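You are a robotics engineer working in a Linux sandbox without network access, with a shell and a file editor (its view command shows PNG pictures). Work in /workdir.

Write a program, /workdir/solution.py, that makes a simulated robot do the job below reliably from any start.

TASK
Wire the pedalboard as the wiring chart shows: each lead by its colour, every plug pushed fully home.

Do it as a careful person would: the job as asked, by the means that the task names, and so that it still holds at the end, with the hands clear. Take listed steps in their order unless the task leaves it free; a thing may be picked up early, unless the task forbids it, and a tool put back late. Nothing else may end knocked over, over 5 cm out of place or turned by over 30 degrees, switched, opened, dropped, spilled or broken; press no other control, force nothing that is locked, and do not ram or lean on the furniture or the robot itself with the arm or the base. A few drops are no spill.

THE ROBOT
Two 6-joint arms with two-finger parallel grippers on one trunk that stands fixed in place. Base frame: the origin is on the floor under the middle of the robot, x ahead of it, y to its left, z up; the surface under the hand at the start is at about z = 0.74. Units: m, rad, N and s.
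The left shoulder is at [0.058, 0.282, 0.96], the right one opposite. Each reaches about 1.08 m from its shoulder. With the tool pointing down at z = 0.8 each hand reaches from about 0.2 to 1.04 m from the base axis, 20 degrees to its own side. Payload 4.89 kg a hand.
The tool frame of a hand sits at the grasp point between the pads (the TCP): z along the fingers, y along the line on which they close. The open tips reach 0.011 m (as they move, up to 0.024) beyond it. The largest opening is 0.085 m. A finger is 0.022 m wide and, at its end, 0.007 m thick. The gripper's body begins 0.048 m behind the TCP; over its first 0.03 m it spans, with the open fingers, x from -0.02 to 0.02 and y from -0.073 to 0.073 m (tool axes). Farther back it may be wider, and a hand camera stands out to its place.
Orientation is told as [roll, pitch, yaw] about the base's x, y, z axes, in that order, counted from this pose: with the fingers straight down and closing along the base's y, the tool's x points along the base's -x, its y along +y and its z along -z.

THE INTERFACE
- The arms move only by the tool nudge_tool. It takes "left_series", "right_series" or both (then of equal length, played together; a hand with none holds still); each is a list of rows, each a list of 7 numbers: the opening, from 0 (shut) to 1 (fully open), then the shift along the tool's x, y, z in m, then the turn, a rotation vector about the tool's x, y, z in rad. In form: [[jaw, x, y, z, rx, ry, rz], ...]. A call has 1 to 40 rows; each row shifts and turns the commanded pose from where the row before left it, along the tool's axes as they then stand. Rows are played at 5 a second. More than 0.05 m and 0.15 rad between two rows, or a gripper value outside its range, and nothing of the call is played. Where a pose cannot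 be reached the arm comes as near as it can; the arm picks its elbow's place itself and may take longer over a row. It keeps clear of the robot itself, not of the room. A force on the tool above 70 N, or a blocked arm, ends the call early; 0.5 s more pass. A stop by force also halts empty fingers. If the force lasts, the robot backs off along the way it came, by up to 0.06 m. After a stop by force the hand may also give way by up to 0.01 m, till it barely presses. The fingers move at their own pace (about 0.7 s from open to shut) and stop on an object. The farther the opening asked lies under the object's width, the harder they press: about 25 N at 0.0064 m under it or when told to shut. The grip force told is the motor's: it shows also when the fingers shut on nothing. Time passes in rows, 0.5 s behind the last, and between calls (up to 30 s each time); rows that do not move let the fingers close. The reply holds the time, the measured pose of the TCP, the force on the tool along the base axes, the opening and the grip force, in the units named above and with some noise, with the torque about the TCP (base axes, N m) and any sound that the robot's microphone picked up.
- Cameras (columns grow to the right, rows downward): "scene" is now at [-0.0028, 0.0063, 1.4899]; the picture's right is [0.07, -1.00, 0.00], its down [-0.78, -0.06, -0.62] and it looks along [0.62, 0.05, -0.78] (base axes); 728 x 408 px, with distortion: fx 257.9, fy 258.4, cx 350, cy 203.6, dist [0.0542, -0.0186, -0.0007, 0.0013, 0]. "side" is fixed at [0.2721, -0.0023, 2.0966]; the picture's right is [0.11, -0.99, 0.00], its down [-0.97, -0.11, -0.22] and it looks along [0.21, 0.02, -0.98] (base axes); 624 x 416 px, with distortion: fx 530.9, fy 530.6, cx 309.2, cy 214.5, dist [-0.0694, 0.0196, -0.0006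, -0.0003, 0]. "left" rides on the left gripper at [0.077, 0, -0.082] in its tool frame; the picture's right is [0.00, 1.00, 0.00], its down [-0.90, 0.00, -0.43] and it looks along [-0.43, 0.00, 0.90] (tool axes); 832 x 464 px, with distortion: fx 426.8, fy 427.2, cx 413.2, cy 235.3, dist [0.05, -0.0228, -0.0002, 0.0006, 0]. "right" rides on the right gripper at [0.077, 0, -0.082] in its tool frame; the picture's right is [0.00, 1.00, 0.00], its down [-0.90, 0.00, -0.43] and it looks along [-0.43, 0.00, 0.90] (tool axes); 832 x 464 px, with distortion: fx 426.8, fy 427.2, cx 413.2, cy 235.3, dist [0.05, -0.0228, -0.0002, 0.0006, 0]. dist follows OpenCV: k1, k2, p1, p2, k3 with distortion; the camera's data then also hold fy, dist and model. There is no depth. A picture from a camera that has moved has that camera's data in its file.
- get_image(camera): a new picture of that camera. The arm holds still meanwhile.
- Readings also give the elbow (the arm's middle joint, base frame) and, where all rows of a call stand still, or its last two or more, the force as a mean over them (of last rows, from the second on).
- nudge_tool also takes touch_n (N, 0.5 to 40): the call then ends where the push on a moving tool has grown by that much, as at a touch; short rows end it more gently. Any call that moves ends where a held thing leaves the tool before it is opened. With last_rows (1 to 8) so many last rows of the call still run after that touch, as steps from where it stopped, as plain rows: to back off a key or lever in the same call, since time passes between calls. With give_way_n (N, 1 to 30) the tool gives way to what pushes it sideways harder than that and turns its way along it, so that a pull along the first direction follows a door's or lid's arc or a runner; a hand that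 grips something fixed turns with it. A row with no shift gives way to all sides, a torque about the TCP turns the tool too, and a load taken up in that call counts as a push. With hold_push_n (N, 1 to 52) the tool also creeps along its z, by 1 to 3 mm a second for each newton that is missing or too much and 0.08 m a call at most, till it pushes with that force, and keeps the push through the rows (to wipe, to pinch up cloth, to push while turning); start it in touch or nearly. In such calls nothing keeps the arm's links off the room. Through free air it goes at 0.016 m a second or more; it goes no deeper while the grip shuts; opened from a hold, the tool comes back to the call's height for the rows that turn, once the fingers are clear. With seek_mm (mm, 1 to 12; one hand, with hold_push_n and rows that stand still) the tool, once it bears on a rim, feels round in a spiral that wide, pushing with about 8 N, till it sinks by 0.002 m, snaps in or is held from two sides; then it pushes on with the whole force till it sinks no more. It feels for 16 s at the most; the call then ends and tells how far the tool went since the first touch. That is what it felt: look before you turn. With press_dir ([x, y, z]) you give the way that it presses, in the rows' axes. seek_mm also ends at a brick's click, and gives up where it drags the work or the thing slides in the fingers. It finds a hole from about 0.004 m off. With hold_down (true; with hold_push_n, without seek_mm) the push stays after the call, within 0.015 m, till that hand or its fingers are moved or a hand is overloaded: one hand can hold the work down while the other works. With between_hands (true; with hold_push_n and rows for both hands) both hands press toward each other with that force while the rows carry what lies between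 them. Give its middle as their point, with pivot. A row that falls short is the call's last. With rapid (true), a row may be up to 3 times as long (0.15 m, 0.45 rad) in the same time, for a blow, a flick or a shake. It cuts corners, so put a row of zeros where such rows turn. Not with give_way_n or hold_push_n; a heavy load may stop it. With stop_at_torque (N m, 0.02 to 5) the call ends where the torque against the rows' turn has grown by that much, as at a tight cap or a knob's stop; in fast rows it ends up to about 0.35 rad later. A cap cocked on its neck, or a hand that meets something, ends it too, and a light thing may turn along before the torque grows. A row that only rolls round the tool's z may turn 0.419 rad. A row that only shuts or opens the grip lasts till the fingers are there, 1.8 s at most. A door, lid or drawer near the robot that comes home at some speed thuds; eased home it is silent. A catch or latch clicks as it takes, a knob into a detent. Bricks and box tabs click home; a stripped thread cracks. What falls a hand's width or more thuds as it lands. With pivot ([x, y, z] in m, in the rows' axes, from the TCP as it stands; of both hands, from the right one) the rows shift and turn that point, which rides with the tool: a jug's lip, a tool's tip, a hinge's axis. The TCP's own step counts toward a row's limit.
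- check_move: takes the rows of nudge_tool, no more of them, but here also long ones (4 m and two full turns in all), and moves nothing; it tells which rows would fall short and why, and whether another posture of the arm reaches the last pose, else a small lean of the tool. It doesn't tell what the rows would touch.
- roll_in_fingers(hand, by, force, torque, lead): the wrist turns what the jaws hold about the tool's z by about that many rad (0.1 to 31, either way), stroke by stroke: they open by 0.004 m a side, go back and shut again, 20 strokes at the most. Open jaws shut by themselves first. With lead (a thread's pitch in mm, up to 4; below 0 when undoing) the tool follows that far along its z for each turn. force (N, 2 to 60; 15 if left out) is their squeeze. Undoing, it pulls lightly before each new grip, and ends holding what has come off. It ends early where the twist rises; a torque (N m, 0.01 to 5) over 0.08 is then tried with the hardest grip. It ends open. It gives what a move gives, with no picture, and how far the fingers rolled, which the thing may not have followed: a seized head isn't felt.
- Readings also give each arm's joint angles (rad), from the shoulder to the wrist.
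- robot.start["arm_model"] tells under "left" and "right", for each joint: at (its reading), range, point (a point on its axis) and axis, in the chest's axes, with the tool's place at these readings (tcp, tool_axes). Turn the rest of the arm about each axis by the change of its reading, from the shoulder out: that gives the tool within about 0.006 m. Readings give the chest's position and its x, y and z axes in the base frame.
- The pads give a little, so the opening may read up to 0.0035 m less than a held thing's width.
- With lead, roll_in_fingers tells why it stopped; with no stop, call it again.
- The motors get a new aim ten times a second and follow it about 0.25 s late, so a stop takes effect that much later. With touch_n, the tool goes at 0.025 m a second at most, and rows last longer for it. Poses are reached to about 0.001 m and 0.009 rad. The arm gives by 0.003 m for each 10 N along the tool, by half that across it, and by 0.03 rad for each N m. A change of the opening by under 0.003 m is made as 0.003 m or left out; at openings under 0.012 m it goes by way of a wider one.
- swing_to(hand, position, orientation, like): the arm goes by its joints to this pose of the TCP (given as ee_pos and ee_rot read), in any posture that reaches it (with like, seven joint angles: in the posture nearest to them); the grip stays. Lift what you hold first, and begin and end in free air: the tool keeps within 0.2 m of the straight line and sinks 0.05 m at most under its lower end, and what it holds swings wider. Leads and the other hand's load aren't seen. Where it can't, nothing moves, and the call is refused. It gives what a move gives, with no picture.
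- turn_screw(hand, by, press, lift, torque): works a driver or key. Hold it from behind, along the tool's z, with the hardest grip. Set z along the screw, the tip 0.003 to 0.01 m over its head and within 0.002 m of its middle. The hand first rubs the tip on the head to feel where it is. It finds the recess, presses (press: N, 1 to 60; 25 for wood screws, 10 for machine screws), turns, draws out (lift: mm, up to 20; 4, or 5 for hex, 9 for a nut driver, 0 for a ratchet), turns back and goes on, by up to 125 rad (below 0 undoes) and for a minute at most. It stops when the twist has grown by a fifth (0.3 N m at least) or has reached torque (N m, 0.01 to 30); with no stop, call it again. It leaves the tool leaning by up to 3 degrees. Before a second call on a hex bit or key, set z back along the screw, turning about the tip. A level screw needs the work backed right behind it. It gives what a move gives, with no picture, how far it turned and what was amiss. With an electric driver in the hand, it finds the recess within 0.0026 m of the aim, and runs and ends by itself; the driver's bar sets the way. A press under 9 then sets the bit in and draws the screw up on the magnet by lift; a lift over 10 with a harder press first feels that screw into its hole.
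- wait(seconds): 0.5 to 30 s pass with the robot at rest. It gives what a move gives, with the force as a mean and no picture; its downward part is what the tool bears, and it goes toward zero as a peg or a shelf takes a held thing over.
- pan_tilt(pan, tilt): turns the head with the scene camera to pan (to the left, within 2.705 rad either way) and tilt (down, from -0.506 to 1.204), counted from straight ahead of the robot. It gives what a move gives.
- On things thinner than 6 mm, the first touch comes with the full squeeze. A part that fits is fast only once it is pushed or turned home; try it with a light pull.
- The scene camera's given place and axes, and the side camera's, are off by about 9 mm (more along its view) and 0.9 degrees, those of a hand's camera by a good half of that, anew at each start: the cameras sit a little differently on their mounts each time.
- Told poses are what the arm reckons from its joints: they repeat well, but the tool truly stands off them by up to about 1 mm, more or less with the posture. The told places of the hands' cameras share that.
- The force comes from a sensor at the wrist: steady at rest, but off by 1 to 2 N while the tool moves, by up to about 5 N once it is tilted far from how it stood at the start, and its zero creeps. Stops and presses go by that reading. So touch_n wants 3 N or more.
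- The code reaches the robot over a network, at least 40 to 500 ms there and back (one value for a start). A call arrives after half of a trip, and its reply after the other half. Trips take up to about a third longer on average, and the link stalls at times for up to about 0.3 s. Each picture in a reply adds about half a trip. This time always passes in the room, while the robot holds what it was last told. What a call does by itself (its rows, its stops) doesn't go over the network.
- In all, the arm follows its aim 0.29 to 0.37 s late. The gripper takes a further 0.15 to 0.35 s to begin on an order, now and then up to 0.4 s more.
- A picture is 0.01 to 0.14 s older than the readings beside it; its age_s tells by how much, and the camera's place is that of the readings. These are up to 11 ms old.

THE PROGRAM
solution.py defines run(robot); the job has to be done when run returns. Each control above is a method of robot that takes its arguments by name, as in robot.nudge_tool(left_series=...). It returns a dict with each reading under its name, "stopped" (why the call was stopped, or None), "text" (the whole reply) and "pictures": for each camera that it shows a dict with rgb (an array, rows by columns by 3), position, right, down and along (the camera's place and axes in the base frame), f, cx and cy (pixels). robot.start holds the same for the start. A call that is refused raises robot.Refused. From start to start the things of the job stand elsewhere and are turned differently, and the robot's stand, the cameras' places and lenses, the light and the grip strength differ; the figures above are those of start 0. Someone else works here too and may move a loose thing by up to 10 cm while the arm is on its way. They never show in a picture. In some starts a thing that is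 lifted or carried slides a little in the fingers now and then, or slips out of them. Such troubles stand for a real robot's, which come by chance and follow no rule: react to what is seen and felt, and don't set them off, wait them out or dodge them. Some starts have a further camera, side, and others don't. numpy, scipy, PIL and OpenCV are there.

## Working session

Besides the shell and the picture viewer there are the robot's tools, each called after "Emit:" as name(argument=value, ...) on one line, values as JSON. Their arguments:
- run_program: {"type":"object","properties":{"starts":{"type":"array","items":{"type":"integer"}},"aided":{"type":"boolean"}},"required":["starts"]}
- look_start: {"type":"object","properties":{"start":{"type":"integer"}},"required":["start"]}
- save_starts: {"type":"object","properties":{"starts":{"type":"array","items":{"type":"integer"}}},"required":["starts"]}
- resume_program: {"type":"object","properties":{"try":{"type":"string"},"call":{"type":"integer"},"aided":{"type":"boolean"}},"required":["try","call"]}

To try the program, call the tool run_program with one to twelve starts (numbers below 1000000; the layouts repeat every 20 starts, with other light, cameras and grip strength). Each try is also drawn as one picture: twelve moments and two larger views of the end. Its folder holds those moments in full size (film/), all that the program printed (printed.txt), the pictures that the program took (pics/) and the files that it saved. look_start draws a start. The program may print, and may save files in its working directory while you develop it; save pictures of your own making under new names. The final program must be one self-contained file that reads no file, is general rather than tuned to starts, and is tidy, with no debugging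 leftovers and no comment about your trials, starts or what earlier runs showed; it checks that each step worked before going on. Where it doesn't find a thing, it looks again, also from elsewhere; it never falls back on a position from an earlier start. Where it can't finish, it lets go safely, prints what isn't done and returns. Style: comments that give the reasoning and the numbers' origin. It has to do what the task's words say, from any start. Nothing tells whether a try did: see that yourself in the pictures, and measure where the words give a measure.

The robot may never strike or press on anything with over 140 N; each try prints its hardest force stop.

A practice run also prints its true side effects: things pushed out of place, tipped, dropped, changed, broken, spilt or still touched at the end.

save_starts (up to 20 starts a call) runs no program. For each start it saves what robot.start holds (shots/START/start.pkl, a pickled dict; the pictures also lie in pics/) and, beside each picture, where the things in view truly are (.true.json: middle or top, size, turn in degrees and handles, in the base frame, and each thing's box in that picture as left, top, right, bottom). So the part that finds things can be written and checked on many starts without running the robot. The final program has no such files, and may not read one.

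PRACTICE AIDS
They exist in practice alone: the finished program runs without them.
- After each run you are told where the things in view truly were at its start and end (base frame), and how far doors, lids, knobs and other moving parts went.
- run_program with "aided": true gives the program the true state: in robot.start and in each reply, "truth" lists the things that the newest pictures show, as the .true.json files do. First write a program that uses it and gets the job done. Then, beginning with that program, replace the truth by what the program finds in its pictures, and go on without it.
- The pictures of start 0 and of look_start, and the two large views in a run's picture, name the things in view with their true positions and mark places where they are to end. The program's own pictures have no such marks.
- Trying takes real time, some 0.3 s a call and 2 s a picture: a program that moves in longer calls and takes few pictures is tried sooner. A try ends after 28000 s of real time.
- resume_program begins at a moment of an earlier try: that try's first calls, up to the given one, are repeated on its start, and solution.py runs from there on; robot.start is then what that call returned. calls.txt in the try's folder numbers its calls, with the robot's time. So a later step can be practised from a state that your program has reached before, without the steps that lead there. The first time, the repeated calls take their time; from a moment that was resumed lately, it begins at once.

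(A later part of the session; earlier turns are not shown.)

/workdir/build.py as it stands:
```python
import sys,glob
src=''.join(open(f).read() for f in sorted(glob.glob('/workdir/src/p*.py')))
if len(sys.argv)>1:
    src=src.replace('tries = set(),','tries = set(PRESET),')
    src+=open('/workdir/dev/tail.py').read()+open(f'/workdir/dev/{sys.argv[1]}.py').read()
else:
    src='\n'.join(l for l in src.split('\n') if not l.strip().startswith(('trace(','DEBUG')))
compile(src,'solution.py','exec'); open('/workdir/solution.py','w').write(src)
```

```bash
cd /workdir; cat src/p3*.py src/p4*.py
```

```text
# ---------------------------------------------------------------- planning

def grip_pose(plug, back=GRIP_BACK):
    """The tool's pose for holding a body `back` behind its nose, with the fingertips just off the bench."""
    tool = tool_pose(plug.behind(back), plug.yaw, LEAN + plug.tilt)
    return tool.shifted(-tool.axes[:, 2] * (TIP + 0.002 - plug.kind.radius))


def grip_poses(plug):
    """The usual grip, and two that leave the nose's surroundings alone."""
    return [grip_pose(plug, back) for back in np.linspace(GRIP_BACK, plug.kind.body, 3)]


def clearance(tool, gap, points):
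    """The least distance from the points to the gripper and its camera, the space between the fingers included."""
    x, y, z = tool.inner(points).reshape(-1, 3).T
    half_x = np.interp(z, [-0.05, -0.035, -0.015], [0.02, 0.013, 0.011])
    half_y = gap / 2 + np.interp(z, [-0.07, -0.024, -0.017, 0.016, 0.018], [0.054, 0.030, 0.0135, 0.0135, 0.007])
    gripper = np.max([np.abs(x) - half_x, np.abs(y) - half_y, z - TIP - 0.004], axis=0)
    camera = np.max([np.abs(x - 0.06) - 0.05, np.abs(y) - 0.035, z + 0.055], axis=0)
    return float(np.minimum(gripper, camera).min(initial=1.0))


def surface(plug):
    """Points on the two sides and on the top of a plug, and on the stiff first bit of its cord."""
    axis = plug.behind(np.linspace(-plug.kind.pin, plug.kind.body + BOOT + 0.01, 18))
    body = plug.behind(np.linspace(0, plug.kind.body, 8))
    return np.vstack([axis] + [body + plug.pose.axes @ way * plug.kind.radius for way in (LEFT, -LEFT, UP)])


@lru_cache(None)
def board_surface():
    """Points on the front of the plank and the pedals, and on the level of the knobs, which are 15 mm high."""
    ys = np.arange(PLANK_RIGHT, PLANK_LEFT, 0.008)
    face = grid(np.zeros(3), UP, np.arange(0.0, 0.08, 0.008), LEFT, ys)
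    knobs = grid(0.093 * UP, AHEAD, np.arange(0.02, 0.13, 0.02), LEFT, ys)
    return np.vstack([face.reshape(-1, 3), knobs.reshape(-1, 3)])


def rooms(tool, gap, rigid, soft):
    """The clearance of a grip from rigid things, from lying cords and from hanging ones."""
    lying = soft[:, 2] < 0.016  # The shut fingers sweep aside what is higher than a lying plug.
    return np.array([clearance(tool, gap, points) for points in (rigid, soft[lying], soft[~lying])])


def crowding(room):
    """A cost for each row of `rooms`: rigid things forbid a grip, lying cords spoil some, hanging ones few."""
    return np.exp(-np.maximum(room, -0.004) / 0.004) @ [10, 4, 1]


def cord_track(plug, cord, length):
    """Places a centimetre apart along the first `length` of a plug's cord, followed through its lead's points."""
    track, way = [plug.tail], plug.axis
    for _ in range(round(length / 0.01)):
        near = cord[np.linalg.norm(cord - (track[-1] - 0.01 * way), axis=1) < 0.008]
        if not len(near):
            break
        track.append(near.mean(axis=0))
        way = unit(way + unit(track[-2] - track[-1]))
    return np.array(track)


def beyond(plug, cord, length=0.1):
    """The points of a plug's own lead, less the plug and its track.

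    Carved shapes come out 18 mm high and 10 wide, and a body seen from few sides has a narrow crest on top.
    """
    body = plug.behind(np.linspace(0, plug.kind.body + BOOT, 12))
    own = np.vstack([body, cord_track(plug, cord, length)])
    crest = cdist(cord[:, :2], body[:, :2]).min(axis=1) < 0.007
    return cord[(cdist(cord * [1, 1, 0.6], own * [1, 1, 0.6]).min(axis=1) > 0.012) & ~crest]


def mates(plug, plugs):
    """The other plug of the same lead, if it is known."""
    return [other for other in plugs if other.colour == plug.colour and other is not plug]


def obstacles(plug, plugs, cords, length=0.1):
    """The rigid points and the cord points that a hand has to mind when it goes for a plug."""
    rigid = [surface(other) for other in plugs if other is not plug] + [board_surface()]
    soft = [beyond(plug, points, length) if colour == plug.colour else points for colour, points in cords.items()]
    return np.vstack(rigid), np.vstack(soft)


def withdrawal(plug, soft, entry):
    """How far a plug must be drawn back along itself before it can rise without lifting a cord by its pin.

    A cord that hangs over the body counts too if the fingers came down behind it, as they sweep it on to the pin.
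    """
    x, y, z = plug.pose.inner(soft).T
    swept = (z > 0.012) & (x > plug.pose.inner(entry)[0])
    over = (np.abs(y) < 0.006) & (x < plug.kind.pin + 0.004) & (swept | (z > 0.004) & (x > -0.005))
    return plug.kind.pin + 0.006 - x[over].min() if over.any() else 0.0


def way_down(over, points, toward):
    """Where the shut fingers best come down, to slide from there to the pose `over` and part the cords.

    Of equally free places the nearest is taken, and rather one on the side to which the plug will go.
    """
    def merit(offset):
        free = min(clearance(over.shifted(offset), 0.0, points), 0.005)
        return free - 0.04 * np.linalg.norm(offset) + 0.02 * offset @ toward

    points = points[np.linalg.norm(points - over.place, axis=1) < 0.12]
    span = np.arange(-0.036, 0.037, 0.004)
    return over.shifted(max(grid(np.zeros(3), AHEAD, span, LEFT, span).reshape(-1, 3), key=merit))


def likely_cord(one, other):
    """How a cord will run between two plugs: a Bezier curve of its length that sags by 3 cm."""
    t = np.linspace(0, 1, 70)[:, None]
    for handle in np.arange(0.02, 0.3, 0.01):
        cord = ((1 - t) ** 3 * one.tail + 3 * t * (1 - t) ** 2 * (one.tail - handle * one.axis)
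                + 3 * t ** 2 * (1 - t) * (other.tail - handle * other.axis) + t ** 3 * other.tail)
        if np.linalg.norm(np.diff(cord, axis=0), axis=1).sum() >= CORD_LENGTH:
            break
    cord[:, 2] = np.maximum(cord[:, 2] - 0.03 * np.sin(np.pi * t[:, 0]) ** 2, CORD_RADIUS)
    return cord


def in_socket(plug, socket):
    """Whether the plug's pin is in that socket, however far."""
    off = plug.nose - socket_place(socket)
    return np.hypot(*off[1:]) < 0.01 and off[0] > -plug.kind.pin - 0.002 and plug.axis[0] > 0.8


def assign(plugs):
    """Give each plug its socket: the one it is in, else left to left, which keeps a cord from crossing itself."""
    goals = {}
    for colour, lead in LEADS.items():
        free = sorted((p for p in plugs if p.colour == colour), key=lambda p: -p.middle[1])
        for socket in lead.sockets:
            goals.update({socket: plug for plug in free if in_socket(plug, socket)})
        free = [plug for plug in free if plug not in goals.values()]
        empty = [socket for socket in lead.sockets if socket not in goals]
        if len(free) == 1:
            empty.sort(key=lambda socket: abs(SOCKET_Y[socket] - free[0].nose[1]))
        goals.update(zip(empty, free))
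    return goals


def crossing(socket, mate_socket, mate):
    """How far a plug's way to its socket takes it past its mate, less 3 cm. That would twist the lead."""
    side = np.sign(SOCKET_Y[socket] - SOCKET_Y[mate_socket])
    return max(0.0, side * (mate.middle[1] - SOCKET_Y[socket]) + 0.03)


@lru_cache(None)
def loop_outline(colour):
    left, right = (seated(colour, socket) for socket in LEADS[colour].sockets)
    return np.float32(np.vstack([left.nose, likely_cord(left, right), right.nose])[:, :2])


def hooking(plug, socket, colour):
    """How far a plug that lies within a wired lead's loop would drag that loop on the way to its socket."""
    inside = cv2.pointPolygonTest(loop_outline(colour), tuple(plug.middle[:2]), True)
    left, right = (SOCKET_Y[end] for end in LEADS[colour].sockets)
    return np.clip(1 + inside / 0.025, 0, 1) * max(0.0, SOCKET_Y[socket] - left, right - SOCKET_Y[socket])


def rank(plugs, cords, done):
    """For each open socket, the least cost of the remaining work if it is filled next.

    A seated plug and its hanging cord keep the fingers from what lies below them, so all orders are
    weighed by the room that they leave for each grip, and by how they drag and tangle the leads.
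    """
    @lru_cache(None)
    def lead_after(colour, filled):
        sockets = [s for s in LEADS[colour].sockets if s in plugs]
        ends = {s: seated(colour, s) if s in filled - done else plugs[s] for s in sockets}
        if filled <= done or len(ends) < 2:
            return ends, cords[colour], 0.0
        drag = 0.0
        for loose in set(sockets) - filled:
            pull = (ends[min(filled)].tail - ends[loose].tail) * [1, 1, 0]
            drag = max(0.0, np.linalg.norm(pull) - 0.24)  # The stiff cord spans this much without pulling.
            ends[loose] = Plug(colour, ends[loose].nose + drag * unit(pull), ends[loose].yaw)
        return ends, likely_cord(*ends.values()), drag

    @lru_cache(None)
    def room(socket, own_filled, colour, filled):
        plug = lead_after(plugs[socket].colour, own_filled)[0][socket]
        ends, cord, _ = lead_after(colour, filled)
        rigid = np.vstack([surface(other) for other in ends.values() if other is not plug] + [board_surface()])
        soft = beyond(plug, cord) if colour == plug.colour else cord
        return [rooms(tool, 2 * plug.kind.radius + PLAY, rigid, soft) for tool in grip_poses(plug)]

    def step(socket, filled):
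        parts = {colour: filled & set(lead.sockets) for colour, lead in LEADS.items()}
        own = plugs[socket].colour
        ends = lead_after(own, parts[own])[0]
        least = np.min([room(socket, parts[own], colour, part) for colour, part in parts.items()], axis=0)
        drag = lead_after(own, parts[own] | {socket})[2]
        tangle = sum(hooking(ends[socket], socket, colour) for colour, part in parts.items() if len(part) == 2)
        tangle += sum(crossing(socket, other, mate) for other, mate in ends.items() if other != socket)
        half_wired = sum(len(part) == 1 for colour, part in parts.items() if colour != own)
        cost = crowding(least).min() + 10 * drag + 80 * tangle + 0.2 * half_wired
        return cost * 0.93 ** len(filled - done)  # What is seen now counts for more than what is foreseen.

    @lru_cache(None)
    def rest(filled):
        return min((step(s, filled) + rest(filled | {s}) for s in plugs if s not in filled), default=0.0)

    done = frozenset(done)
    return {socket: step(socket, done) + rest(done | {socket}) for socket in plugs if socket not in done}


def spot_costs(plug, plugs, cords, yaw, shifts):
    """A cost for each place to which a shift takes the plug: it should be roomy, near and in its cord's reach."""
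    rigid, soft = obstacles(plug, plugs, cords)

    def cost(spot):
        pull = sum(max(0.0, np.linalg.norm(spot.tail - mate.tail) - 0.22) for mate in mates(plug, plugs))
        astray = max(0.0, abs(spot.middle[0] + 0.125) - 0.065)  # Too near the pedals or the bench's edge.
        room = rooms(grip_pose(spot), 2 * plug.kind.radius + PLAY, rigid, soft)
        return crowding(room - 0.005) + 10 * np.linalg.norm(spot.nose - plug.nose) + 200 * (pull + astray)

    return np.array([cost(Plug(plug.colour, [*(plug.nose + shift)[:2], plug.kind.radius], yaw)) for shift in shifts])


def plan_pull(plug, plugs, cords):
    """How to draw a plug clear by its cord: the tool's pose at the pinch, the pull, and the points to mind."""
    track = cord_track(plug, cords[plug.colour], 0.18)
    rigid, soft = obstacles(plug, plugs, cords, 0.18)
    points = np.vstack([rigid, soft])
    holds = [tool_pose([x, y, TIP + max(z - 0.008, 0.0)], np.arctan2(way[1] * np.sign(way[0]), abs(way[0])))
             for (x, y, z), way in zip(track[1:-1], track[:-2] - track[2:])]
    if not holds:
        raise Setback("the cord is not to be seen")
    costs = [crowding(rooms(hold, 2 * CORD_RADIUS + PLAY, rigid, soft)) + 0.2 * i for i, hold in enumerate(holds)]
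    hold, at = holds[np.argmin(costs)], np.argmin(costs) + 1
    pulls = np.array([-length * turn_z(plug.yaw + turn) @ AHEAD
                      for length in np.arange(0.05, 0.14, 0.02) for turn in np.arange(-1.8, 1.9, 0.3)])
    for mate in mates(plug, plugs):  # The rest of the cord has to stay slack.
        spans = np.linalg.norm(track[at] + pulls - mate.tail, axis=1)
        pulls = pulls[spans <= max(CORD_LENGTH - 0.01 * at - 0.02, spans.min())]

    def sweep(pull):
        """How far the fingers would drag another cord along."""
        met = [clearance(hold.shifted(part * pull + PULL_Z * UP), 0.0, points) < 0 for part in np.linspace(0.2, 1, 9)]
        return np.maximum.accumulate(met).mean() * np.linalg.norm(pull)

    # About 6 cm of the stiff cord go along with the fingers; the rest trails behind.
    trail = (track[max(at - 6, 0)] - plug.tail) * [1, 1, 0]
    shifts = unit(trail + pulls) * np.maximum(np.linalg.norm(trail + pulls, axis=1) - np.linalg.norm(trail), 0)[:, None]
    best = np.argmin(spot_costs(plug, plugs, cords, plug.yaw, shifts) + [150 * sweep(pull) for pull in pulls])
    trace(" pull", at, costs[at - 1], pulls[best] * 1000, shifts[best] * 1000, sweep(pulls[best]))
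    return hold, pulls[best], points


# ---------------------------------------------------------------- the hands

class Hand:
    """One arm, moved in the board's frame as its own camera and joints reckon it."""

    def __init__(self, robot, name):
        self.robot, self.name = robot, name
        self.side = 1 if name == "left" else -1
        self.reply = robot.start
        self.board, self.mount = Pose(BENCH_Z * UP, np.eye(3)), np.zeros(6)  # Until `calibrate` knows better.
        self.gap = FULL_GAP
        self.snapped = False

    def read(self, what):
        return np.array(self.reply[f"{self.name}_{what}"])

    @property
    def pose(self):
        axes = Rotation.from_euler("xyz", self.read("ee_rot")).as_matrix() @ tool_pose(UP).axes
        return self.board.inverse().then(Pose(self.read("ee_pos"), axes))

    @property
    def push(self):
        """The force with which the tool presses toward the pedals."""
        return -float(self.read("wrist_force") @ self.board.axes[:, 0])

    def play(self, rows, **options):
        """Play rows of shift and turn. Returns whether they ran to their end."""
        rows = [[self.gap / FULL_GAP, *map(float, row)] for row in rows]
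        for first in range(0, len(rows), 40):
            self.reply = self.robot.nudge_tool(**{f"{self.name}_series": rows[first:first + 40]}, **options)
            self.snapped |= "snap" in self.reply["text"]
            if self.reply["stopped"]:
                return False
        return True

    def move(self, *poses, step=0.04, **options):
        """Go through the poses in straight lines, by `step` a row."""
        rows, start = [], self.pose
        for pose in poses:
            shift, turn = start.inverse().then(pose)
            turn = Rotation.from_matrix(turn).as_rotvec()
            count = int(np.ceil(max(np.linalg.norm(shift) / step, np.linalg.norm(turn) / 0.12, 1)))
            rows += [np.r_[Rotation.from_rotvec(-turn * i / count).apply(shift), turn] / count for i in range(count)]
            start = pose
        return self.play(rows, **options)

    def shift(self, by, **options):
        return self.move(self.pose.shifted(by), **options)

    def go(self, *poses, **options):
        """Like move, but it has to arrive: an arm at the end of its reach falls short without a stop."""
        free = self.move(*poses, **options)
        if np.linalg.norm(self.pose.place - poses[-1].place) > 0.005:
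            trace("  short", (self.pose.place - poses[-1].place) * 1000, self.pose.place * 1000, self.reply["stopped"])
            raise Setback(f"the {self.name} hand " + ("cannot reach there" if free else "was held back"))

    def settle(self, pose, lever=np.zeros(3)):
        """Work off the joints' dead band of about 1 mm, for the point `lever` of the tool's frame."""
        for _ in range(4):
            error = pose.outer(lever) - self.pose.outer(lever)
            if np.linalg.norm(error) < 0.0004:
                break
            self.shift(error)

    def grip(self, gap):
        self.gap = gap
        self.play([np.zeros(6)])
        return float(self.read("grip_width"))

    def look(self):
        """A picture is older than the pose that comes with it, so the arm first has to come to rest."""
        self.reply = self.robot.wait(seconds=0.5)
        view = View(self.robot.get_image(camera=self.name)["pictures"][self.name], self.board, self.mount)
        inside = float(self.read("grip_width")) / 2
        for outline in FINGER_OUTLINES:
            for side in (-1, 1):
                view.hide(self.pose.outer([(x, side * (inside + y), z) for x in (-0.013, 0.013) for y, z in outline]))
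        return view

    def rise(self, height=0.13):
        """Straight up till the fingertips clear the pedals."""
        return self.pose.shifted(max(0.0, height - self.pose.place[2]) * UP)

    def park(self):
        """Up and off to the hand's own side, clear of the board and of the other arm."""
        aside = self.board.inverse().then(tool_pose([0.45, 0.5 * self.side, 1.03], 0.0, LEAN))
        if np.linalg.norm(self.pose.place - aside.place) > 0.01:
            self.move(self.rise(0.18), aside)

    def stretch(self, tool):
        """The distance from the shoulder's upright axis to the wrist, 0.24 m behind the TCP (arm model)."""
        wrist = self.board.outer(tool.outer([0.0, 0.0, -0.24]))
        return np.hypot(wrist[0] - 0.06, wrist[1] - 0.42 * self.side)

    def calibrate(self, board, aside):
        """Refine the board's pose and fit the camera's mount to the empty sockets, seen from five sides.

        Returns whether at least three of the pictures agree to half a pixel.
        """
        self.board, self.mount, self.gap = board, np.zeros(6), FULL_GAP
        sightings = []
        for back, across, height, yaw, lean in ((0.13, 0.0, 0.13, 0.0, 0.55), (0.09, 0.09, 0.11, -0.5, 0.55),
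                                                (0.09, -0.09, 0.11, 0.5, 0.55), (0.04, 0.0, 0.13, 0.0, 0.15),
                                                (0.05, 0.08 * self.side, 0.09, 0.0, 0.45)):
            self.move(tool_pose([-back, MIDDLE + aside * self.side + across, height], yaw, lean))
            picture = self.look().picture
            found = socket_pixels(picture, self.board, self.mount, rough=not sightings)
            if len(found) >= (2 if sightings else 4):
                board, mount, error = adjust(sightings + [(picture, found)], self.board)
                trace("  sighted", len(found), error)
                if error < 0.5:
                    self.board, self.mount = board, mount
                    sightings.append((picture, found))
        return len(sightings) >= 3
```

```bash
cd /workdir; cat src/p5*.py; cat dev/x5.py dev/tail.py
```

```text
# ---------------------------------------------------------------- one plug

def inspect(hand, plug):
    """Measure a plug from two places above it."""
    tool = grip_pose(plug)
    above = tool.shifted(-0.095 * tool.axes[:, 2])
    aside = above.shifted(0.07 * hand.side * tool.axes[:, 1] + 0.02 * UP)
    hand.gap = 0.0
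    views = []
    for pose in (aside, above):
        hand.go(pose)
        views.append(hand.look())
    found, match = fit_plug(plug, views, (0.003, 0.003, 0.003, 0.06, 0.06))
    trace(" inspect", hand, found, match)
    if match < 0.5:
        raise Setback("the plug is no longer where it was seen")
    return found


def reach_down(hand, tool, thickness, points, toward=AHEAD):
    """Bring the open fingers round a thing, with no cord between them. Returns where they came down.

    They come down shut beside any hanging cord, slide over the thing, part, and only then go down on it.
    """
    down = tool.axes[:, 2]
    over = tool.shifted(-(thickness + 0.003) * down)
    entry = way_down(over, points, toward)
    trace("  entry", (entry.place - over.place) * 1000, clearance(entry, 0.0, points) * 1000)
    hand.go(entry.shifted(-0.07 * down))
    hand.go(entry, over, touch_n=5)
    hand.grip(thickness + PLAY)
    if not hand.move(tool.shifted(0.001 * down), step=0.002, touch_n=4):
        if hand.pose.place[2] > tool.place[2] + 0.003:  # Up to there it is the bench, or a cord flat on it.
            raise Setback("something is under the fingers")
        hand.shift(0.0007 * UP)
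    return entry.place


def grasp(hand, plug):
    """Shut the fingers on the plug's body. Returns the plug's pose in the tool's frame."""
    width = hand.grip(0.0)
    trace(" pick", hand, width, hand.read("finger_force"))
    if abs(width - 2 * plug.kind.radius + 0.0001) > 0.0006:  # A body reads true to 0.4 mm; a cord adds more.
        raise Setback("the fingers did not close on the body alone")
    # Closing has centred the plug between the pads and turned it parallel to them.
    nose, axis = hand.pose.inner(plug.nose) * [1, 0, 1], unit(plug.axis @ hand.pose.axes * [1, 0, 1])
    return Pose(nose, np.stack([axis, LEFT, np.cross(axis, LEFT)], axis=1))


def pull_clear(hand, plug, plugs, cords):
    """Draw a plug that cannot be gripped to a roomier place by its cord."""
    hold, pull, points = plan_pull(plug, plugs, cords)
    hand.gap = 0.0
    hand.go(hold.shifted(0.11 * UP))
    reach_down(hand, hold, 2 * CORD_RADIUS, points)
    width = hand.grip(0.0)
    trace("  pinched", hand, width)
    if not CORD_RADIUS / 2 < width < 2 * BOOT_RADIUS:
        raise Setback("the fingers did not close on the cord")
    lifted = hand.pose.shifted(PULL_Z * UP)
    hand.move(lifted, lifted.shifted(pull), hold.shifted(pull + 0.004 * UP), touch_n=SNAG)
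    let_go(hand, 2 * CORD_RADIUS)


def holding(held, nose):
    """The tool's pose that has the held plug point into the board, with its nose at a place."""
    return Pose(nose, np.eye(3)).then(held.inverse())


def carry(hand, held, kind, nose):
    """Take the held plug to a place: out from under the seated plugs, up, across and down."""
    goal = holding(held, nose)
    foremost = hand.pose.then(held).outer(np.outer([kind.pin, -kind.body], AHEAD))[:, 0].max()
    lifted = hand.rise(0.015 + TIP)  # The fingertips pass over a lying plug, the held one under a seated one.
    back = lifted.shifted(min(0.0, -(JACK.body + BOOT + 0.005) - foremost) * AHEAD)
    over = goal.shifted((CARRY_Z - nose[2]) * UP)
    hand.go(lifted, back, back.shifted((over.place[2] - back.place[2]) * UP), over, goal, step=0.02, touch_n=SNAG)


def lay_down(hand, held, kind, spot):
    """Put the held plug on the bench: at the spot, or where the hand is if the way there is barred."""
    try:
        carry(hand, held, kind, np.r_[spot[:2], kind.radius + 0.03])
    except Setback:
        pass
    hand.shift((kind.radius - hand.pose.outer(held.place)[2]) * UP, step=0.004, touch_n=4)


def sight(hand, held, colour, socket):
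    """One picture shows the held plug and its socket. Returns the plug's pose in the tool, and the socket's place."""
    if hand.read("grip_width") < LEADS[colour].kind.radius:
        raise Setback("the plug has slipped out")
    view = hand.look()
    expected = Plug.at(colour, hand.pose.then(held))
    plug, match = fit_plug(expected, [view], (0.002, 0.001, 0.002, 0.02, 0.06))
    mouth = socket_place(socket)
    ray = unit(find_sockets(view, [socket], 0.003).get(socket, mouth) - view.camera.place)
    mouth = view.camera.place + ray * ((mouth - view.camera.place) @ ray)
    trace(" sight", hand, match, (plug.middle - expected.middle) * 1000, np.degrees([plug.yaw - expected.yaw, plug.tilt - expected.tilt]), (mouth - socket_place(socket)) * 1000)
    # A small slide is made up for; beyond 0.2 rad the fingers would meet the pedal before the plug is home.
    if match < 0.3 or np.linalg.norm(plug.middle - expected.middle) > 0.004 or plug.axis @ expected.axis < np.cos(0.2):
        raise Setback("the plug has moved in the fingers")
    return hand.pose.inverse().then(plug.pose), mouth


def enter(hand, held, colour, socket):
    """Put the pin into the socket. Returns the plug's pose in the tool, and the force reading without load.

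    The mouth forgives about 1.2 mm. A pin that meets the rim is drawn back and tried next to it, first
    higher and lower, which the camera judges least well; rubbing it round would turn it in the fingers.
    """
    pin = LEADS[colour].kind.pin
    for aside, higher in ((0, 0), (0, 1), (0, -1), (1, 0), (-1, 0), (0, 2), (0, -2)):
        held, mouth = sight(hand, held, colour, socket)
        ready = holding(held, mouth + [-pin - 0.003, 0.0014 * aside, 0.0005 + 0.0014 * higher])
        hand.move(ready, step=0.005)
        hand.settle(ready, held.outer(pin * AHEAD))
        idle = hand.push
        trace("  ready", (hand.pose.outer(held.outer(pin * AHEAD)) - mouth) * 1000)
        hand.shift((pin + 0.003) * AHEAD, step=0.0015, touch_n=9)
        trace("  entered", (hand.pose.outer(held.place + pin * held.axes[:, 0]) - mouth) * 1000, hand.read("wrist_force"), idle)
        if hand.pose.outer(held.place)[0] + pin > 0.003:  # A barrel meets 9 N only about 5 mm in.
            return held, idle
        hand.move(holding(held, mouth - (pin + STANDOFF) * AHEAD), step=0.005)
    raise Setback("the pin did not find its socket")


def shove(hand, travel, force, idle):
    """Push on by `travel` and until the arm presses with that force; then take the load off."""
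    limit = hand.pose.place[0] + travel + 0.002  # Beyond this the plug is sliding through the fingers.
    for ahead in (travel, 0.0, 0.0):
        hand.shift((ahead + (force - (hand.push - idle)) / STIFFNESS) * AHEAD, step=0.002)
        trace("  shoved", hand.pose.place * 1000, hand.read("wrist_force"), hand.snapped, (hand.pose.place[0] - limit + 0.002) * 1000)
        if hand.push - idle > force - 2 or hand.pose.place[0] > limit:
            break
    hand.shift(-max(0.0, hand.push - idle - 2) / STIFFNESS * AHEAD, step=0.002)


def let_go(hand, thickness):
    """Open and draw the fingers off. They shut only above a wired loop's reach, where any cord has slid off."""
    hand.grip(thickness + 0.008)
    hand.shift(-0.035 * hand.pose.axes[:, 2], step=0.012)
    hand.move(hand.rise(0.24))
    if hand.grip(0.0) > CORD_RADIUS / 2:  # A loose lead has come along all the same: back to the bench with it.
        trace("  caught", hand)
        hand.move(tool_pose([-0.14, hand.pose.place[1], 0.08], 0.0, LEAN), touch_n=SNAG)
        hand.grip(FULL_GAP / 2)
        hand.move(hand.rise(0.24))


def plug_in(hand, held, colour, socket):
    """Take the held plug to its socket and push it in. Returns whether it snapped home.

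    The contacts resist with up to 15 N before they snap, and the pads hold about 22 N: hence 19 N.
    """
    kind = LEADS[colour].kind
    carry(hand, held, kind, socket_place(socket) - (kind.pin + STANDOFF) * AHEAD)
    hand.snapped = False
    held, idle = enter(hand, held, colour, socket)
    shove(hand, SEAT - hand.pose.outer(held.place)[0], 19, idle)
    let_go(hand, 2 * kind.radius)
    return hand.snapped


def press_home(hand, plug, socket, points):
    """Push a plug that is in its socket from behind: closed on the boot, the fingers bear on the body's end.

    Returns whether it snapped home.
    """
    boot = plug.behind(plug.kind.body + 0.014)
    tool = tool_pose(boot, 0.0, LEAN)
    reach_down(hand, tool.shifted(-(TIP - 0.008) * tool.axes[:, 2]), 2 * BOOT_RADIUS + 0.003, points)
    width = hand.grip(0.0)
    trace(" press", hand, width)
    if not CORD_RADIUS < width < 2 * BOOT_RADIUS + 0.002:
        raise Setback("the fingers did not close on the boot")
    hand.shift((socket_place(socket) - boot) * [0, 1, 1])  # A plug that sags would jam.
    hand.snapped = False
    shove(hand, SEAT - plug.nose[0] + 0.002, 26, hand.push)
    let_go(hand, 2 * BOOT_RADIUS)
    return hand.snapped


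def ease_out(hand, plug, tool, points):
    """Draw a plug a little way out of its socket and leave it, so that a cord clamped in the gap springs free."""
    reach_down(hand, tool, 2 * plug.kind.radius, points)
    grasp(hand, plug)
    hand.shift(-plug.kind.pin / 3 * AHEAD, step=0.003)
    let_go(hand, 2 * plug.kind.radius)


def serve(hand, socket, seen, plugs, cords, vary):
    """Do the next thing that a socket's plug needs. Returns whether the plug is then home.

    A crowded plug is pulled clear first and any other is gripped; with `vary` it is the other way round.
    One that stands out of its socket is pressed home; with `vary` it is eased out first.
    """
    rigid, soft = obstacles(seen, plugs, cords)
    points = np.vstack([rigid, soft])

    def best_grip(plug):
        tools = grip_poses(plug)
        room = np.array([rooms(tool, 2 * plug.kind.radius + PLAY, rigid, soft) for tool in tools])
        best = np.argmin(crowding(room) + 0.5 * np.arange(len(tools)))
        trace("  rooms", best, *(room * 1000).clip(max=99).round().astype(int))
        return tools[best], room[best]

    _, room = best_grip(seen)
    # Either a cord lies right on the body, or cords (13.6 at most) and a plug are in the way together.
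    crowded = room[1] < -0.0085 or crowding(room) > 14.5
    if not in_socket(seen, socket) and (room[0] < -0.001 or crowded != vary):
        pull_clear(hand, seen, plugs, cords)
        return False
    plug = inspect(hand, seen)
    tool, _ = best_grip(plug)
    if in_socket(plug, socket):
        nearly_home = plug.nose[0] > SEAT - 0.0015  # The snap comes 1 mm before the stop: none is left to hear.
        if nearly_home or not vary:
            return press_home(hand, plug, socket, points) or nearly_home
        ease_out(hand, plug, tool, points)
        return False
    if any(in_socket(plug, other) for other in SOCKET_Y):
        raise Setback("that plug is in another socket")
    entry = reach_down(hand, tool, 2 * plug.kind.radius, points, unit(socket_place(socket) - plug.nose))
    held = grasp(hand, plug)
    try:
        trace("  withdraw", withdrawal(plug, soft, entry) * 1000)
        hand.shift(0.004 * UP - withdrawal(plug, soft, entry) * plug.axis, touch_n=SNAG)
        return plug_in(hand, held, plug.colour, socket)
    except Setback:
        if hand.grip(0.0) > plug.kind.radius / 2:
            span = np.arange(-0.09, 0.1, 0.015)
            shifts = grid(np.zeros(3), AHEAD, span, LEFT, span).reshape(-1, 3)
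            lay_down(hand, held, plug.kind, plug.nose + shifts[spot_costs(seen, plugs, cords, 0.0, shifts).argmin()])
        raise


# ---------------------------------------------------------------- the whole job

def get_ready(robot, hands):
    """Find the board and calibrate both hands on it. Returns whether that worked.

    A miss is followed by a new look with the head turned, and by hand camera pictures from other places.
    """
    ready = []
    for pan, aside in ((None, 0.05), (0.0, 0.02), (0.35, 0.08), (-0.35, 0.0)):
        if pan is not None:
            robot.pan_tilt(pan=pan, tilt=0.8)
        board, match = find_board(View(robot.get_image(camera="scene")["pictures"]["scene"]))
        if match < 0.7:  # The board itself correlates at over 0.8.
            continue
        for hand in [hand for hand in hands if hand not in ready]:
            if hand.calibrate(ready[0].board if ready else board, aside):
                ready.append(hand)
            trace("calibrated", hand, match, hand in ready, hand.board.place * 1000, hand.board.axes[1, 0] * 1000, hand.mount * 1000)
            hand.park()
        if len(ready) == len(hands):
            return True
    print("The board's sockets were not found.")
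    return False


def survey(hands):
    """All plugs and cords, from three places a hand; while a plug is missing, from further places.

    The first six views show the whole bench twice and the sockets four times below the shut fingers.
    """
    views = []
    for places in (((0.10, 0.13, 0.31, -0.05), (0.20, 0.27, 0.36, -0.05), (0.28, 0.13, 0.32, 0.15)),
                   ((0.14, 0.40, 0.32, 0.1), (0.30, 0.30, 0.30, -0.1))):
        for back, aside, height, lean in places:
            for hand in hands:
                hand.gap = 0.0
                hand.move(hand.rise(), tool_pose([-back, MIDDLE + aside * hand.side, height], 0.0, lean))
                views.append(hand.look())
        plugs, cords = find_leads(views)
        trace("  matches", *(f"{c[0]}{sorted(m)[::-1][:4]}" for c, m in DEBUG[-4:]))
        if len(plugs) == len(SOCKET_Y):
            break
    return assign(plugs), cords


def standing_out(hands, plugs):
    """For each socket, how far its plug stands out from the face, measured from close by.

    Plugs in the same two pictures share an error of up to 0.7 mm and otherwise agree to about 0.3 mm.
    """
    out = {}
    for hand, other, sockets in ((*hands, list(SOCKET_Y)[:4]), (*hands[::-1], list(SOCKET_Y)[4:])):
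        other.park()
        middle = np.mean([SOCKET_Y[socket] for socket in sockets])
        views, depths = [], {}
        for aside in (0.04, -0.04):
            hand.move(tool_pose([-0.02, middle + aside * hand.side, 0.17], 0.0, LEAN))
            views.append(hand.look())
        for socket in [socket for socket in sockets if socket in plugs]:
            plug, match = fit_plug(plugs[socket], views, (0.002, 0.002, 0.002, 0.03, 0.03))
            ray = plug.nose - views[0].camera.place  # The fit errs along it, but the socket's height is known.
            depths[socket] = plug.nose[0] + (SOCKET_Z - plug.nose[2]) * ray[0] / ray[2] if match > 0.5 else -np.inf
            trace(" check", socket, plug, match, depths[socket] * 1000)
        level = max(np.median(list(depths.values()) or SEAT), SEAT - 0.0007)
        out.update({socket: level - depth for socket, depth in depths.items()})
    return out


def work(hands):
    """Wire the board round by round. Returns the sockets whose plugs are home."""
    done, tries = set(), dict.fromkeys(SOCKET_Y, 0)
    allowed = dict.fromkeys(SOCKET_Y, 0.0006)
    hand, other = hands
    while True:
        plugs, cords = survey((hand, other))
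        # A survey tells a plug's place to about 2 mm, so the last word is left to a closer look.
        done = {s for s in done if s in plugs and in_socket(plugs[s], s) and plugs[s].nose[0] > SEAT - 0.004}
        if all(s in done or tries[s] == TRIES for s in plugs):
            for socket, out in standing_out(hands, plugs).items():
                if out > allowed[socket]:
                    done.discard(socket)
                    allowed[socket] = 0.001  # Glare can feign 0.8 mm, which no second press would mend.
        # With its mate unseen, it is a guess which socket a plug should take; such a plug waits.
        costs = {s: cost + 3 * tries[s] + 50 * (not set(LEADS[plugs[s].colour].sockets) <= set(plugs))
                 for s, cost in rank(plugs, cords, done).items() if tries[s] < TRIES}
        trace("round", len(plugs), len(done), [(round(float(costs[s]), 1), s) for s in sorted(costs, key=costs.get)[:3]])
        if not costs:
            return done
        socket = min(costs, key=costs.get)
        plug = plugs[socket]
        grips = [grip_pose(plug), grip_pose(seated(plug.colour, socket))]
        hand, other = sorted(hands, key=lambda one: max(map(one.stretch, grips)))
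        trace(socket, hand, plug)
        other.park()
        tries[socket] += 1
        try:
            if serve(hand, socket, plug, list(plugs.values()), cords, vary=tries[socket] % 3 == 0):
                done.add(socket)
        except Setback as setback:
            print(f"{socket}: {setback}")
            let_go(hand, 2 * plug.kind.radius)


def run(robot):
    hands = [Hand(robot, name) for name in ("left", "right")]
    for hand in hands:
        hand.park()
    done = work(hands) if get_ready(robot, hands) else set()
    for hand in hands:
        hand.park()
    undone = [socket for socket in SOCKET_Y if socket not in done]
    print("Not done: " + ", ".join(undone) if undone else "All eight plugs are home.")
import io,contextlib
def run(robot):
    hands=restore(robot,'026_start482167'); PRESET.extend(s for s in SOCKET_Y if s!='DRIVE IN')
    buf=io.StringIO()
    try:
        with contextlib.redirect_stdout(buf):
            for h in hands: h.reply=robot.wait(seconds=0.5)
            print(len(work(hands)))
    finally:
        save(); open('trace.txt','w').write(buf.getvalue())
        print('\n'.join(l[:110] for l in buf.getvalue().split('\n') if not l.startswith(('  matches','  rooms','  ready',' check','  entered',' sight',' inspect'))))

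# ======== dev only
import pickle
np.set_printoptions(precision=1,suppress=True,linewidth=250)
DEBUG=[]; LOG=[]; STATE={}; PRESET=[]
def _fmt(a):
    if isinstance(a,Hand): return '%s@%.0f'%(a.name[0],a.reply['time'])
    if isinstance(a,Plug): return '%s%s y%.1f t%.1f'%(a.colour[0],a.nose*1000,np.degrees(a.yaw),np.degrees(a.tilt))
    if isinstance(a,(float,np.floating)): return '%.4g'%a
    return str(a)
def trace(*a):
    print(' '.join(map(_fmt,a)))
_look=Hand.look
def _logged(self):
    import sys
    class Spy:
        def wait(s,**k): return robot.wait(**k)
        def get_image(s,**k):
            s.q=robot.get_image(**k); return s.q
    robot=self.robot; self.robot=spy=Spy()
    try: v=_look(self)
    finally: self.robot=robot
    p=dict(v.picture); p['rgb']=cv2.imencode('.png',v.rgb)[1]
    STATE[self.name]=(tuple(self.board),self.mount); STATE['truth']=spy.q.get('truth')
    LOG.append(dict(tag=sys._getframe(1).f_code.co_name,hand=self.name,picture=p,truth=spy.q.get('truth'),mount=self.mount,board=tuple(self.board),tool=tuple(self.pose),width=float(self.read('grip_width')),time=self.reply['time']))
    return v
Hand.look=_logged
def save():
    pickle.dump(LOG,open('log.pkl','wb')); pickle.dump(STATE,open('state.pkl','wb'))
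def restore(robot,run):
    S=pickle.load(open(f'/workdir/runs/{run}/state.pkl','rb')); hands=[]
    for n in ('left','right'):
        h=Hand(robot,n); h.board=Pose(*S[n][0]); h.mount=S[n][1]; h.gap=float(h.read('grip_width')); hands.append(h)
    return hands
def heard(h): return [l[:40] for l in h.reply['text'].split('\n') if 'heard' in l]
```

```bash
cd /workdir; python3 build.py; awk 'length>120{print FILENAME": "FNR": "length}' solution.py; grep -n "trace\|DEBUG\|PRESET" solution.py; python3 -m pyflakes solution.py 2>&1 | head; wc -l solution.py; diff final_023.py solution.py; ls runs | tail -8; ls runs/031*/ runs/031*/pics | head -80
```

```text
python3.13: No module named pyflakes
1142 solution.py
508,510c508,515
<     """The points of a plug's own lead, less the plug and its track. Carved shapes come out 18 mm high and 10 wide."""
<     own = np.vstack([plug.behind(np.linspace(0, plug.kind.body + BOOT, 12)), cord_track(plug, cord, length)])
<     return cord[cdist(cord * [1, 1, 0.6], own * [1, 1, 0.6]).min(axis=1) > 0.012]
---
>     """The points of a plug's own lead, less the plug and its track.
> 
>     Carved shapes come out 18 mm high and 10 wide, and a body seen from few sides has a narrow crest on top.
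>     """
>     body = plug.behind(np.linspace(0, plug.kind.body + BOOT, 12))
>     own = np.vstack([body, cord_track(plug, cord, length)])
>     crest = cdist(cord[:, :2], body[:, :2]).min(axis=1) < 0.007
>     return cord[(cdist(cord * [1, 1, 0.6], own * [1, 1, 0.6]).min(axis=1) > 0.012) & ~crest]
525,526c530,534
< def withdrawal(plug, soft):
<     """How far a plug must be drawn back along itself before it can rise without lifting a cord by its pin."""
---
> def withdrawal(plug, soft, entry):
>     """How far a plug must be drawn back along itself before it can rise without lifting a cord by its pin.
> 
>     A cord that hangs over the body counts too if the fingers came down behind it, as they sweep it on to the pin.
>     """
528c536,537
<     over = (np.abs(y) < 0.006) & (z > 0.004) & (x > -0.005) & (x < plug.kind.pin + 0.004)
---
>     swept = (z > 0.012) & (x > plug.pose.inner(entry)[0])
>     over = (np.abs(y) < 0.006) & (x < plug.kind.pin + 0.004) & (swept | (z > 0.004) & (x > -0.005))
821c830
<     """Bring the open fingers round a thing, with no cord between them.
---
>     """Bring the open fingers round a thing, with no cord between them. Returns where they came down.
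834a844
>     return entry.place
837,839c847,848
< def pick(hand, plug, tool, points, toward):
<     """Grip the plug's body. Returns the plug's pose in the tool's frame."""
<     reach_down(hand, tool, 2 * plug.kind.radius, points, toward)
---
> def grasp(hand, plug):
>     """Shut the fingers on the plug's body. Returns the plug's pose in the tool's frame."""
958c967,970
<     """Push a plug that is in its socket from behind: closed on the boot, the fingers bear on the body's end."""
---
>     """Push a plug that is in its socket from behind: closed on the boot, the fingers bear on the body's end.
> 
>     Returns whether it snapped home.
>     """
965a978
>     hand.snapped = False
967a981,989
>     return hand.snapped
> 
> 
> def ease_out(hand, plug, tool, points):
>     """Draw a plug a little way out of its socket and leave it, so that a cord clamped in the gap springs free."""
>     reach_down(hand, tool, 2 * plug.kind.radius, points)
>     grasp(hand, plug)
>     hand.shift(-plug.kind.pin / 3 * AHEAD, step=0.003)
>     let_go(hand, 2 * plug.kind.radius)
973a996
>     One that stands out of its socket is pressed home; with `vary` it is eased out first.
990a1014
>     tool, _ = best_grip(plug)
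992,993c1016,1020
<         press_home(hand, plug, socket, points)
<         return True
---
>         nearly_home = plug.nose[0] > SEAT - 0.0015  # The snap comes 1 mm before the stop: none is left to hear.
>         if nearly_home or not vary:
>             return press_home(hand, plug, socket, points) or nearly_home
>         ease_out(hand, plug, tool, points)
>         return False
996c1023,1024
<     held = pick(hand, plug, best_grip(plug)[0], points, unit(socket_place(socket) - plug.nose))
---
>     entry = reach_down(hand, tool, 2 * plug.kind.radius, points, unit(socket_place(socket) - plug.nose))
>     held = grasp(hand, plug)
998c1026
<         hand.shift(0.004 * UP - withdrawal(plug, soft) * plug.axis, touch_n=SNAG)
---
>         hand.shift(0.004 * UP - withdrawal(plug, soft, entry) * plug.axis, touch_n=SNAG)
026_start77301
026_start850029
026_start905562
027_start482167
028_start482167
029_start482167
030_start482167
031_start482167
runs/031_start482167/:
calls.txt
film
film.png
log.pkl
pics
printed.txt
solution.py
state.pkl
trace.txt

runs/031_start482167/pics:
454_left.json
454_left.png
457_right.json
457_right.png
460_left.json
460_left.png
463_right.json
463_right.png
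466_left.json
466_left.png
469_right.json
469_right.png
473_right.json
473_right.png
477_right.json
477_right.png
492_right.json
492_right.png
495_left.json
495_left.png
498_right.json
498_right.png
501_left.json
501_left.png
505_right.json
505_right.png
508_left.json
508_left.png
512_right.json
512_right.png
515_right.json
515_right.png
531_right.json
531_right.png
534_left.json
534_left.png
537_right.json
537_right.png
540_left.json
540_left.png
543_right.json
543_right.png
546_left.json
546_left.png
550_right.json
550_right.png
553_right.json
553_right.png
567_right.json
567_right.png
570_left.json
570_left.png
573_right.json
573_right.png
576_left.json
576_left.png
579_right.json
579_right.png
582_left.json
582_left.png
586_right.json
586_right.png
589_right.json
589_right.png
605_right.json
605_right.png
608_left.json
608_left.png
```

```bash
cd /workdir; cat runs/031_start482167/trace.txt | grep -v "matches\|rooms\|ready\|entered" | cut -c1-150 | head -120
```

```text
round 8 7 [(2.9, 'DRIVE IN')]
DRIVE IN r@675 r[  -3.8 -231.4   42.3] y-0.2 t-0.7
 inspect r@686 r[  -2.7 -231.6   41.5] y-0.5 t-0.3 0.7244
  entry [4. 8. 0.] 6.246
 press r@697 0.0068
  shoved [ -50.8 -230.3   55.7] [-34.4  -4.9   5.2] False -2.545
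round 8 7 [(5.8, 'DRIVE IN')]
DRIVE IN r@725 r[  -3.7 -231.3   42.2] y-0.2 t-0.5
 inspect r@740 r[  -3.2 -231.6   42.3] y0.0 t-0.5 0.7551
  entry [4. 8. 0.] 5.908
 press r@750 0.0068
  shoved [ -49.7 -230.2   55.5] [-35.9  -4.9   5.5] False -1.923
round 8 7 [(7.9, 'DRIVE IN')]
DRIVE IN r@777 r[  -3.7 -231.4   42.1] y-0.2 t-0.5
 inspect r@791 r[  -2.9 -231.5   41.9] y0.1 t-0.1 0.7606
  entry [-0. -0.  0.] 6.551
 pick r@802 0.0137 34.1
round 8 7 [(12.1, 'DRIVE IN')]
DRIVE IN r@829 r[ -13.2 -231.1   41.4] y0.2 t-0.2
 inspect r@844 r[ -12.7 -231.7   41.6] y0.0 t0.8 0.7683
  entry [-0. -0.  0.] 8.044
 press r@854 0.0072
  shoved [ -49.9 -230.2   56.1] [-34.5  -5.5   5.7] False -2.581
round 8 7 [(15.3, 'DRIVE IN')]
DRIVE IN r@884 r[  -3.6 -231.3   42. ] y0.1 t-0.4
 inspect r@899 r[  -3.  -231.5   41.5] y0.2 t-0.1 0.7383
  entry [4. 8. 0.] 5.825
 press r@909 0.0068
  shoved [ -50.7 -230.4   54.6] [-33.3  -1.2   4.3] False -3.283
round 8 7 [(17.7, 'DRIVE IN')]
DRIVE IN r@940 r[  -3.6 -231.2   42.4] y-0.4 t-0.1
 inspect r@954 r[  -3.1 -231.6   42.1] y-0.2 t0.0 0.7238
  entry [ 8. 12.  0.] 6.426
 pick r@965 0.014 33.9
round 8 7 [(21.1, 'DRIVE IN')]
DRIVE IN r@990 r[ -13.5 -231.1   41.4] y0.3 t-0.1
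 inspect r@1005 r[ -12.9 -231.6   41.7] y0.2 t0.6 0.7356
  entry [-0. -0.  0.] 5.623
 press r@1015 0.0072
  shoved [ -50.2 -230.3   56. ] [-31.5  -4.    4.8] False -3.076
round 8 7 [(24.2, 'DRIVE IN')]
DRIVE IN r@1044 r[  -4.1 -230.9   42.1] y-0.1 t-0.8
 inspect r@1060 r[  -3.  -231.6   42.2] y-0.1 t0.1 0.7426
  entry [4. 4. 0.] 5.989
 press r@1070 0.0068
  shoved [ -50.7 -230.4   55.9] [-33.5  -4.4   5.4] False -2.228
round 8 7 [(27.2, 'DRIVE IN')]
DRIVE IN r@1098 r[  -3.9 -231.    42.1] y-0.3 t-0.9
 inspect r@1112 r[  -2.5 -231.1   41.2] y-0.1 t0.2 0.7438
  entry [-4. 12.  0.] 4.947
 pick r@1122 0.0137 34.0
round 8 7 [(29.9, 'DRIVE IN')]
DRIVE IN r@1148 r[ -13.6 -230.8   41.5] y0.7 t-0.3
 inspect r@1163 r[ -12.1 -231.2   40.9] y0.4 t1.4 0.768
  entry [-0. -0.  0.] 11.89
 press r@1172 0.0068
  shoved [ -49.3 -229.9   55.1] [-33.4  -4.    4.2] False -1.323
round 8 7 [(33.2, 'DRIVE IN')]
DRIVE IN r@1202 r[  -4.8 -230.8   42.3] y-0.6 t-0.1
 inspect r@1217 r[  -3.4 -231.1   40.7] y-0.5 t1.0 0.7405
  entry [-0.  4.  0.] 6.889
 press r@1227 0.0068
  shoved [ -48.8 -230.6   54.6] [-28.5  -2.3   2.6] True -1.063
 check TUNER OUT r[ 0.7 -0.1 41.3] y0.4 t-0.1 0.8854 0.7343
 check TUNER 9 V y[  0.7 -40.1  41.3] y-0.1 t-0.1 0.894 0.8048
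 check SUPPLY 9 V y[   0.7 -113.2   41.3] y-0.3 t0.0 0.8828 0.7875
 check SUPPLY 18 V w[   0.6 -161.1   41.4] y-0.3 t-0.2 0.8327 0.7422
 check DRIVE IN r[   0.7 -231.6   41.5] y-0.1 t0.4 0.8694 0.9374
 check DRIVE 18 V w[   0.5 -270.4   40.9] y-0.4 t1.6 0.8891 0.3181
 check DRIVE OUT b[   0.9 -309.6   40.9] y-0.0 t1.1 0.9263 0.7488
 check AMP IN b[   1.2 -394.    40.6] y0.3 t2.0 0.9413 0.8233
round 8 8 []
8
```

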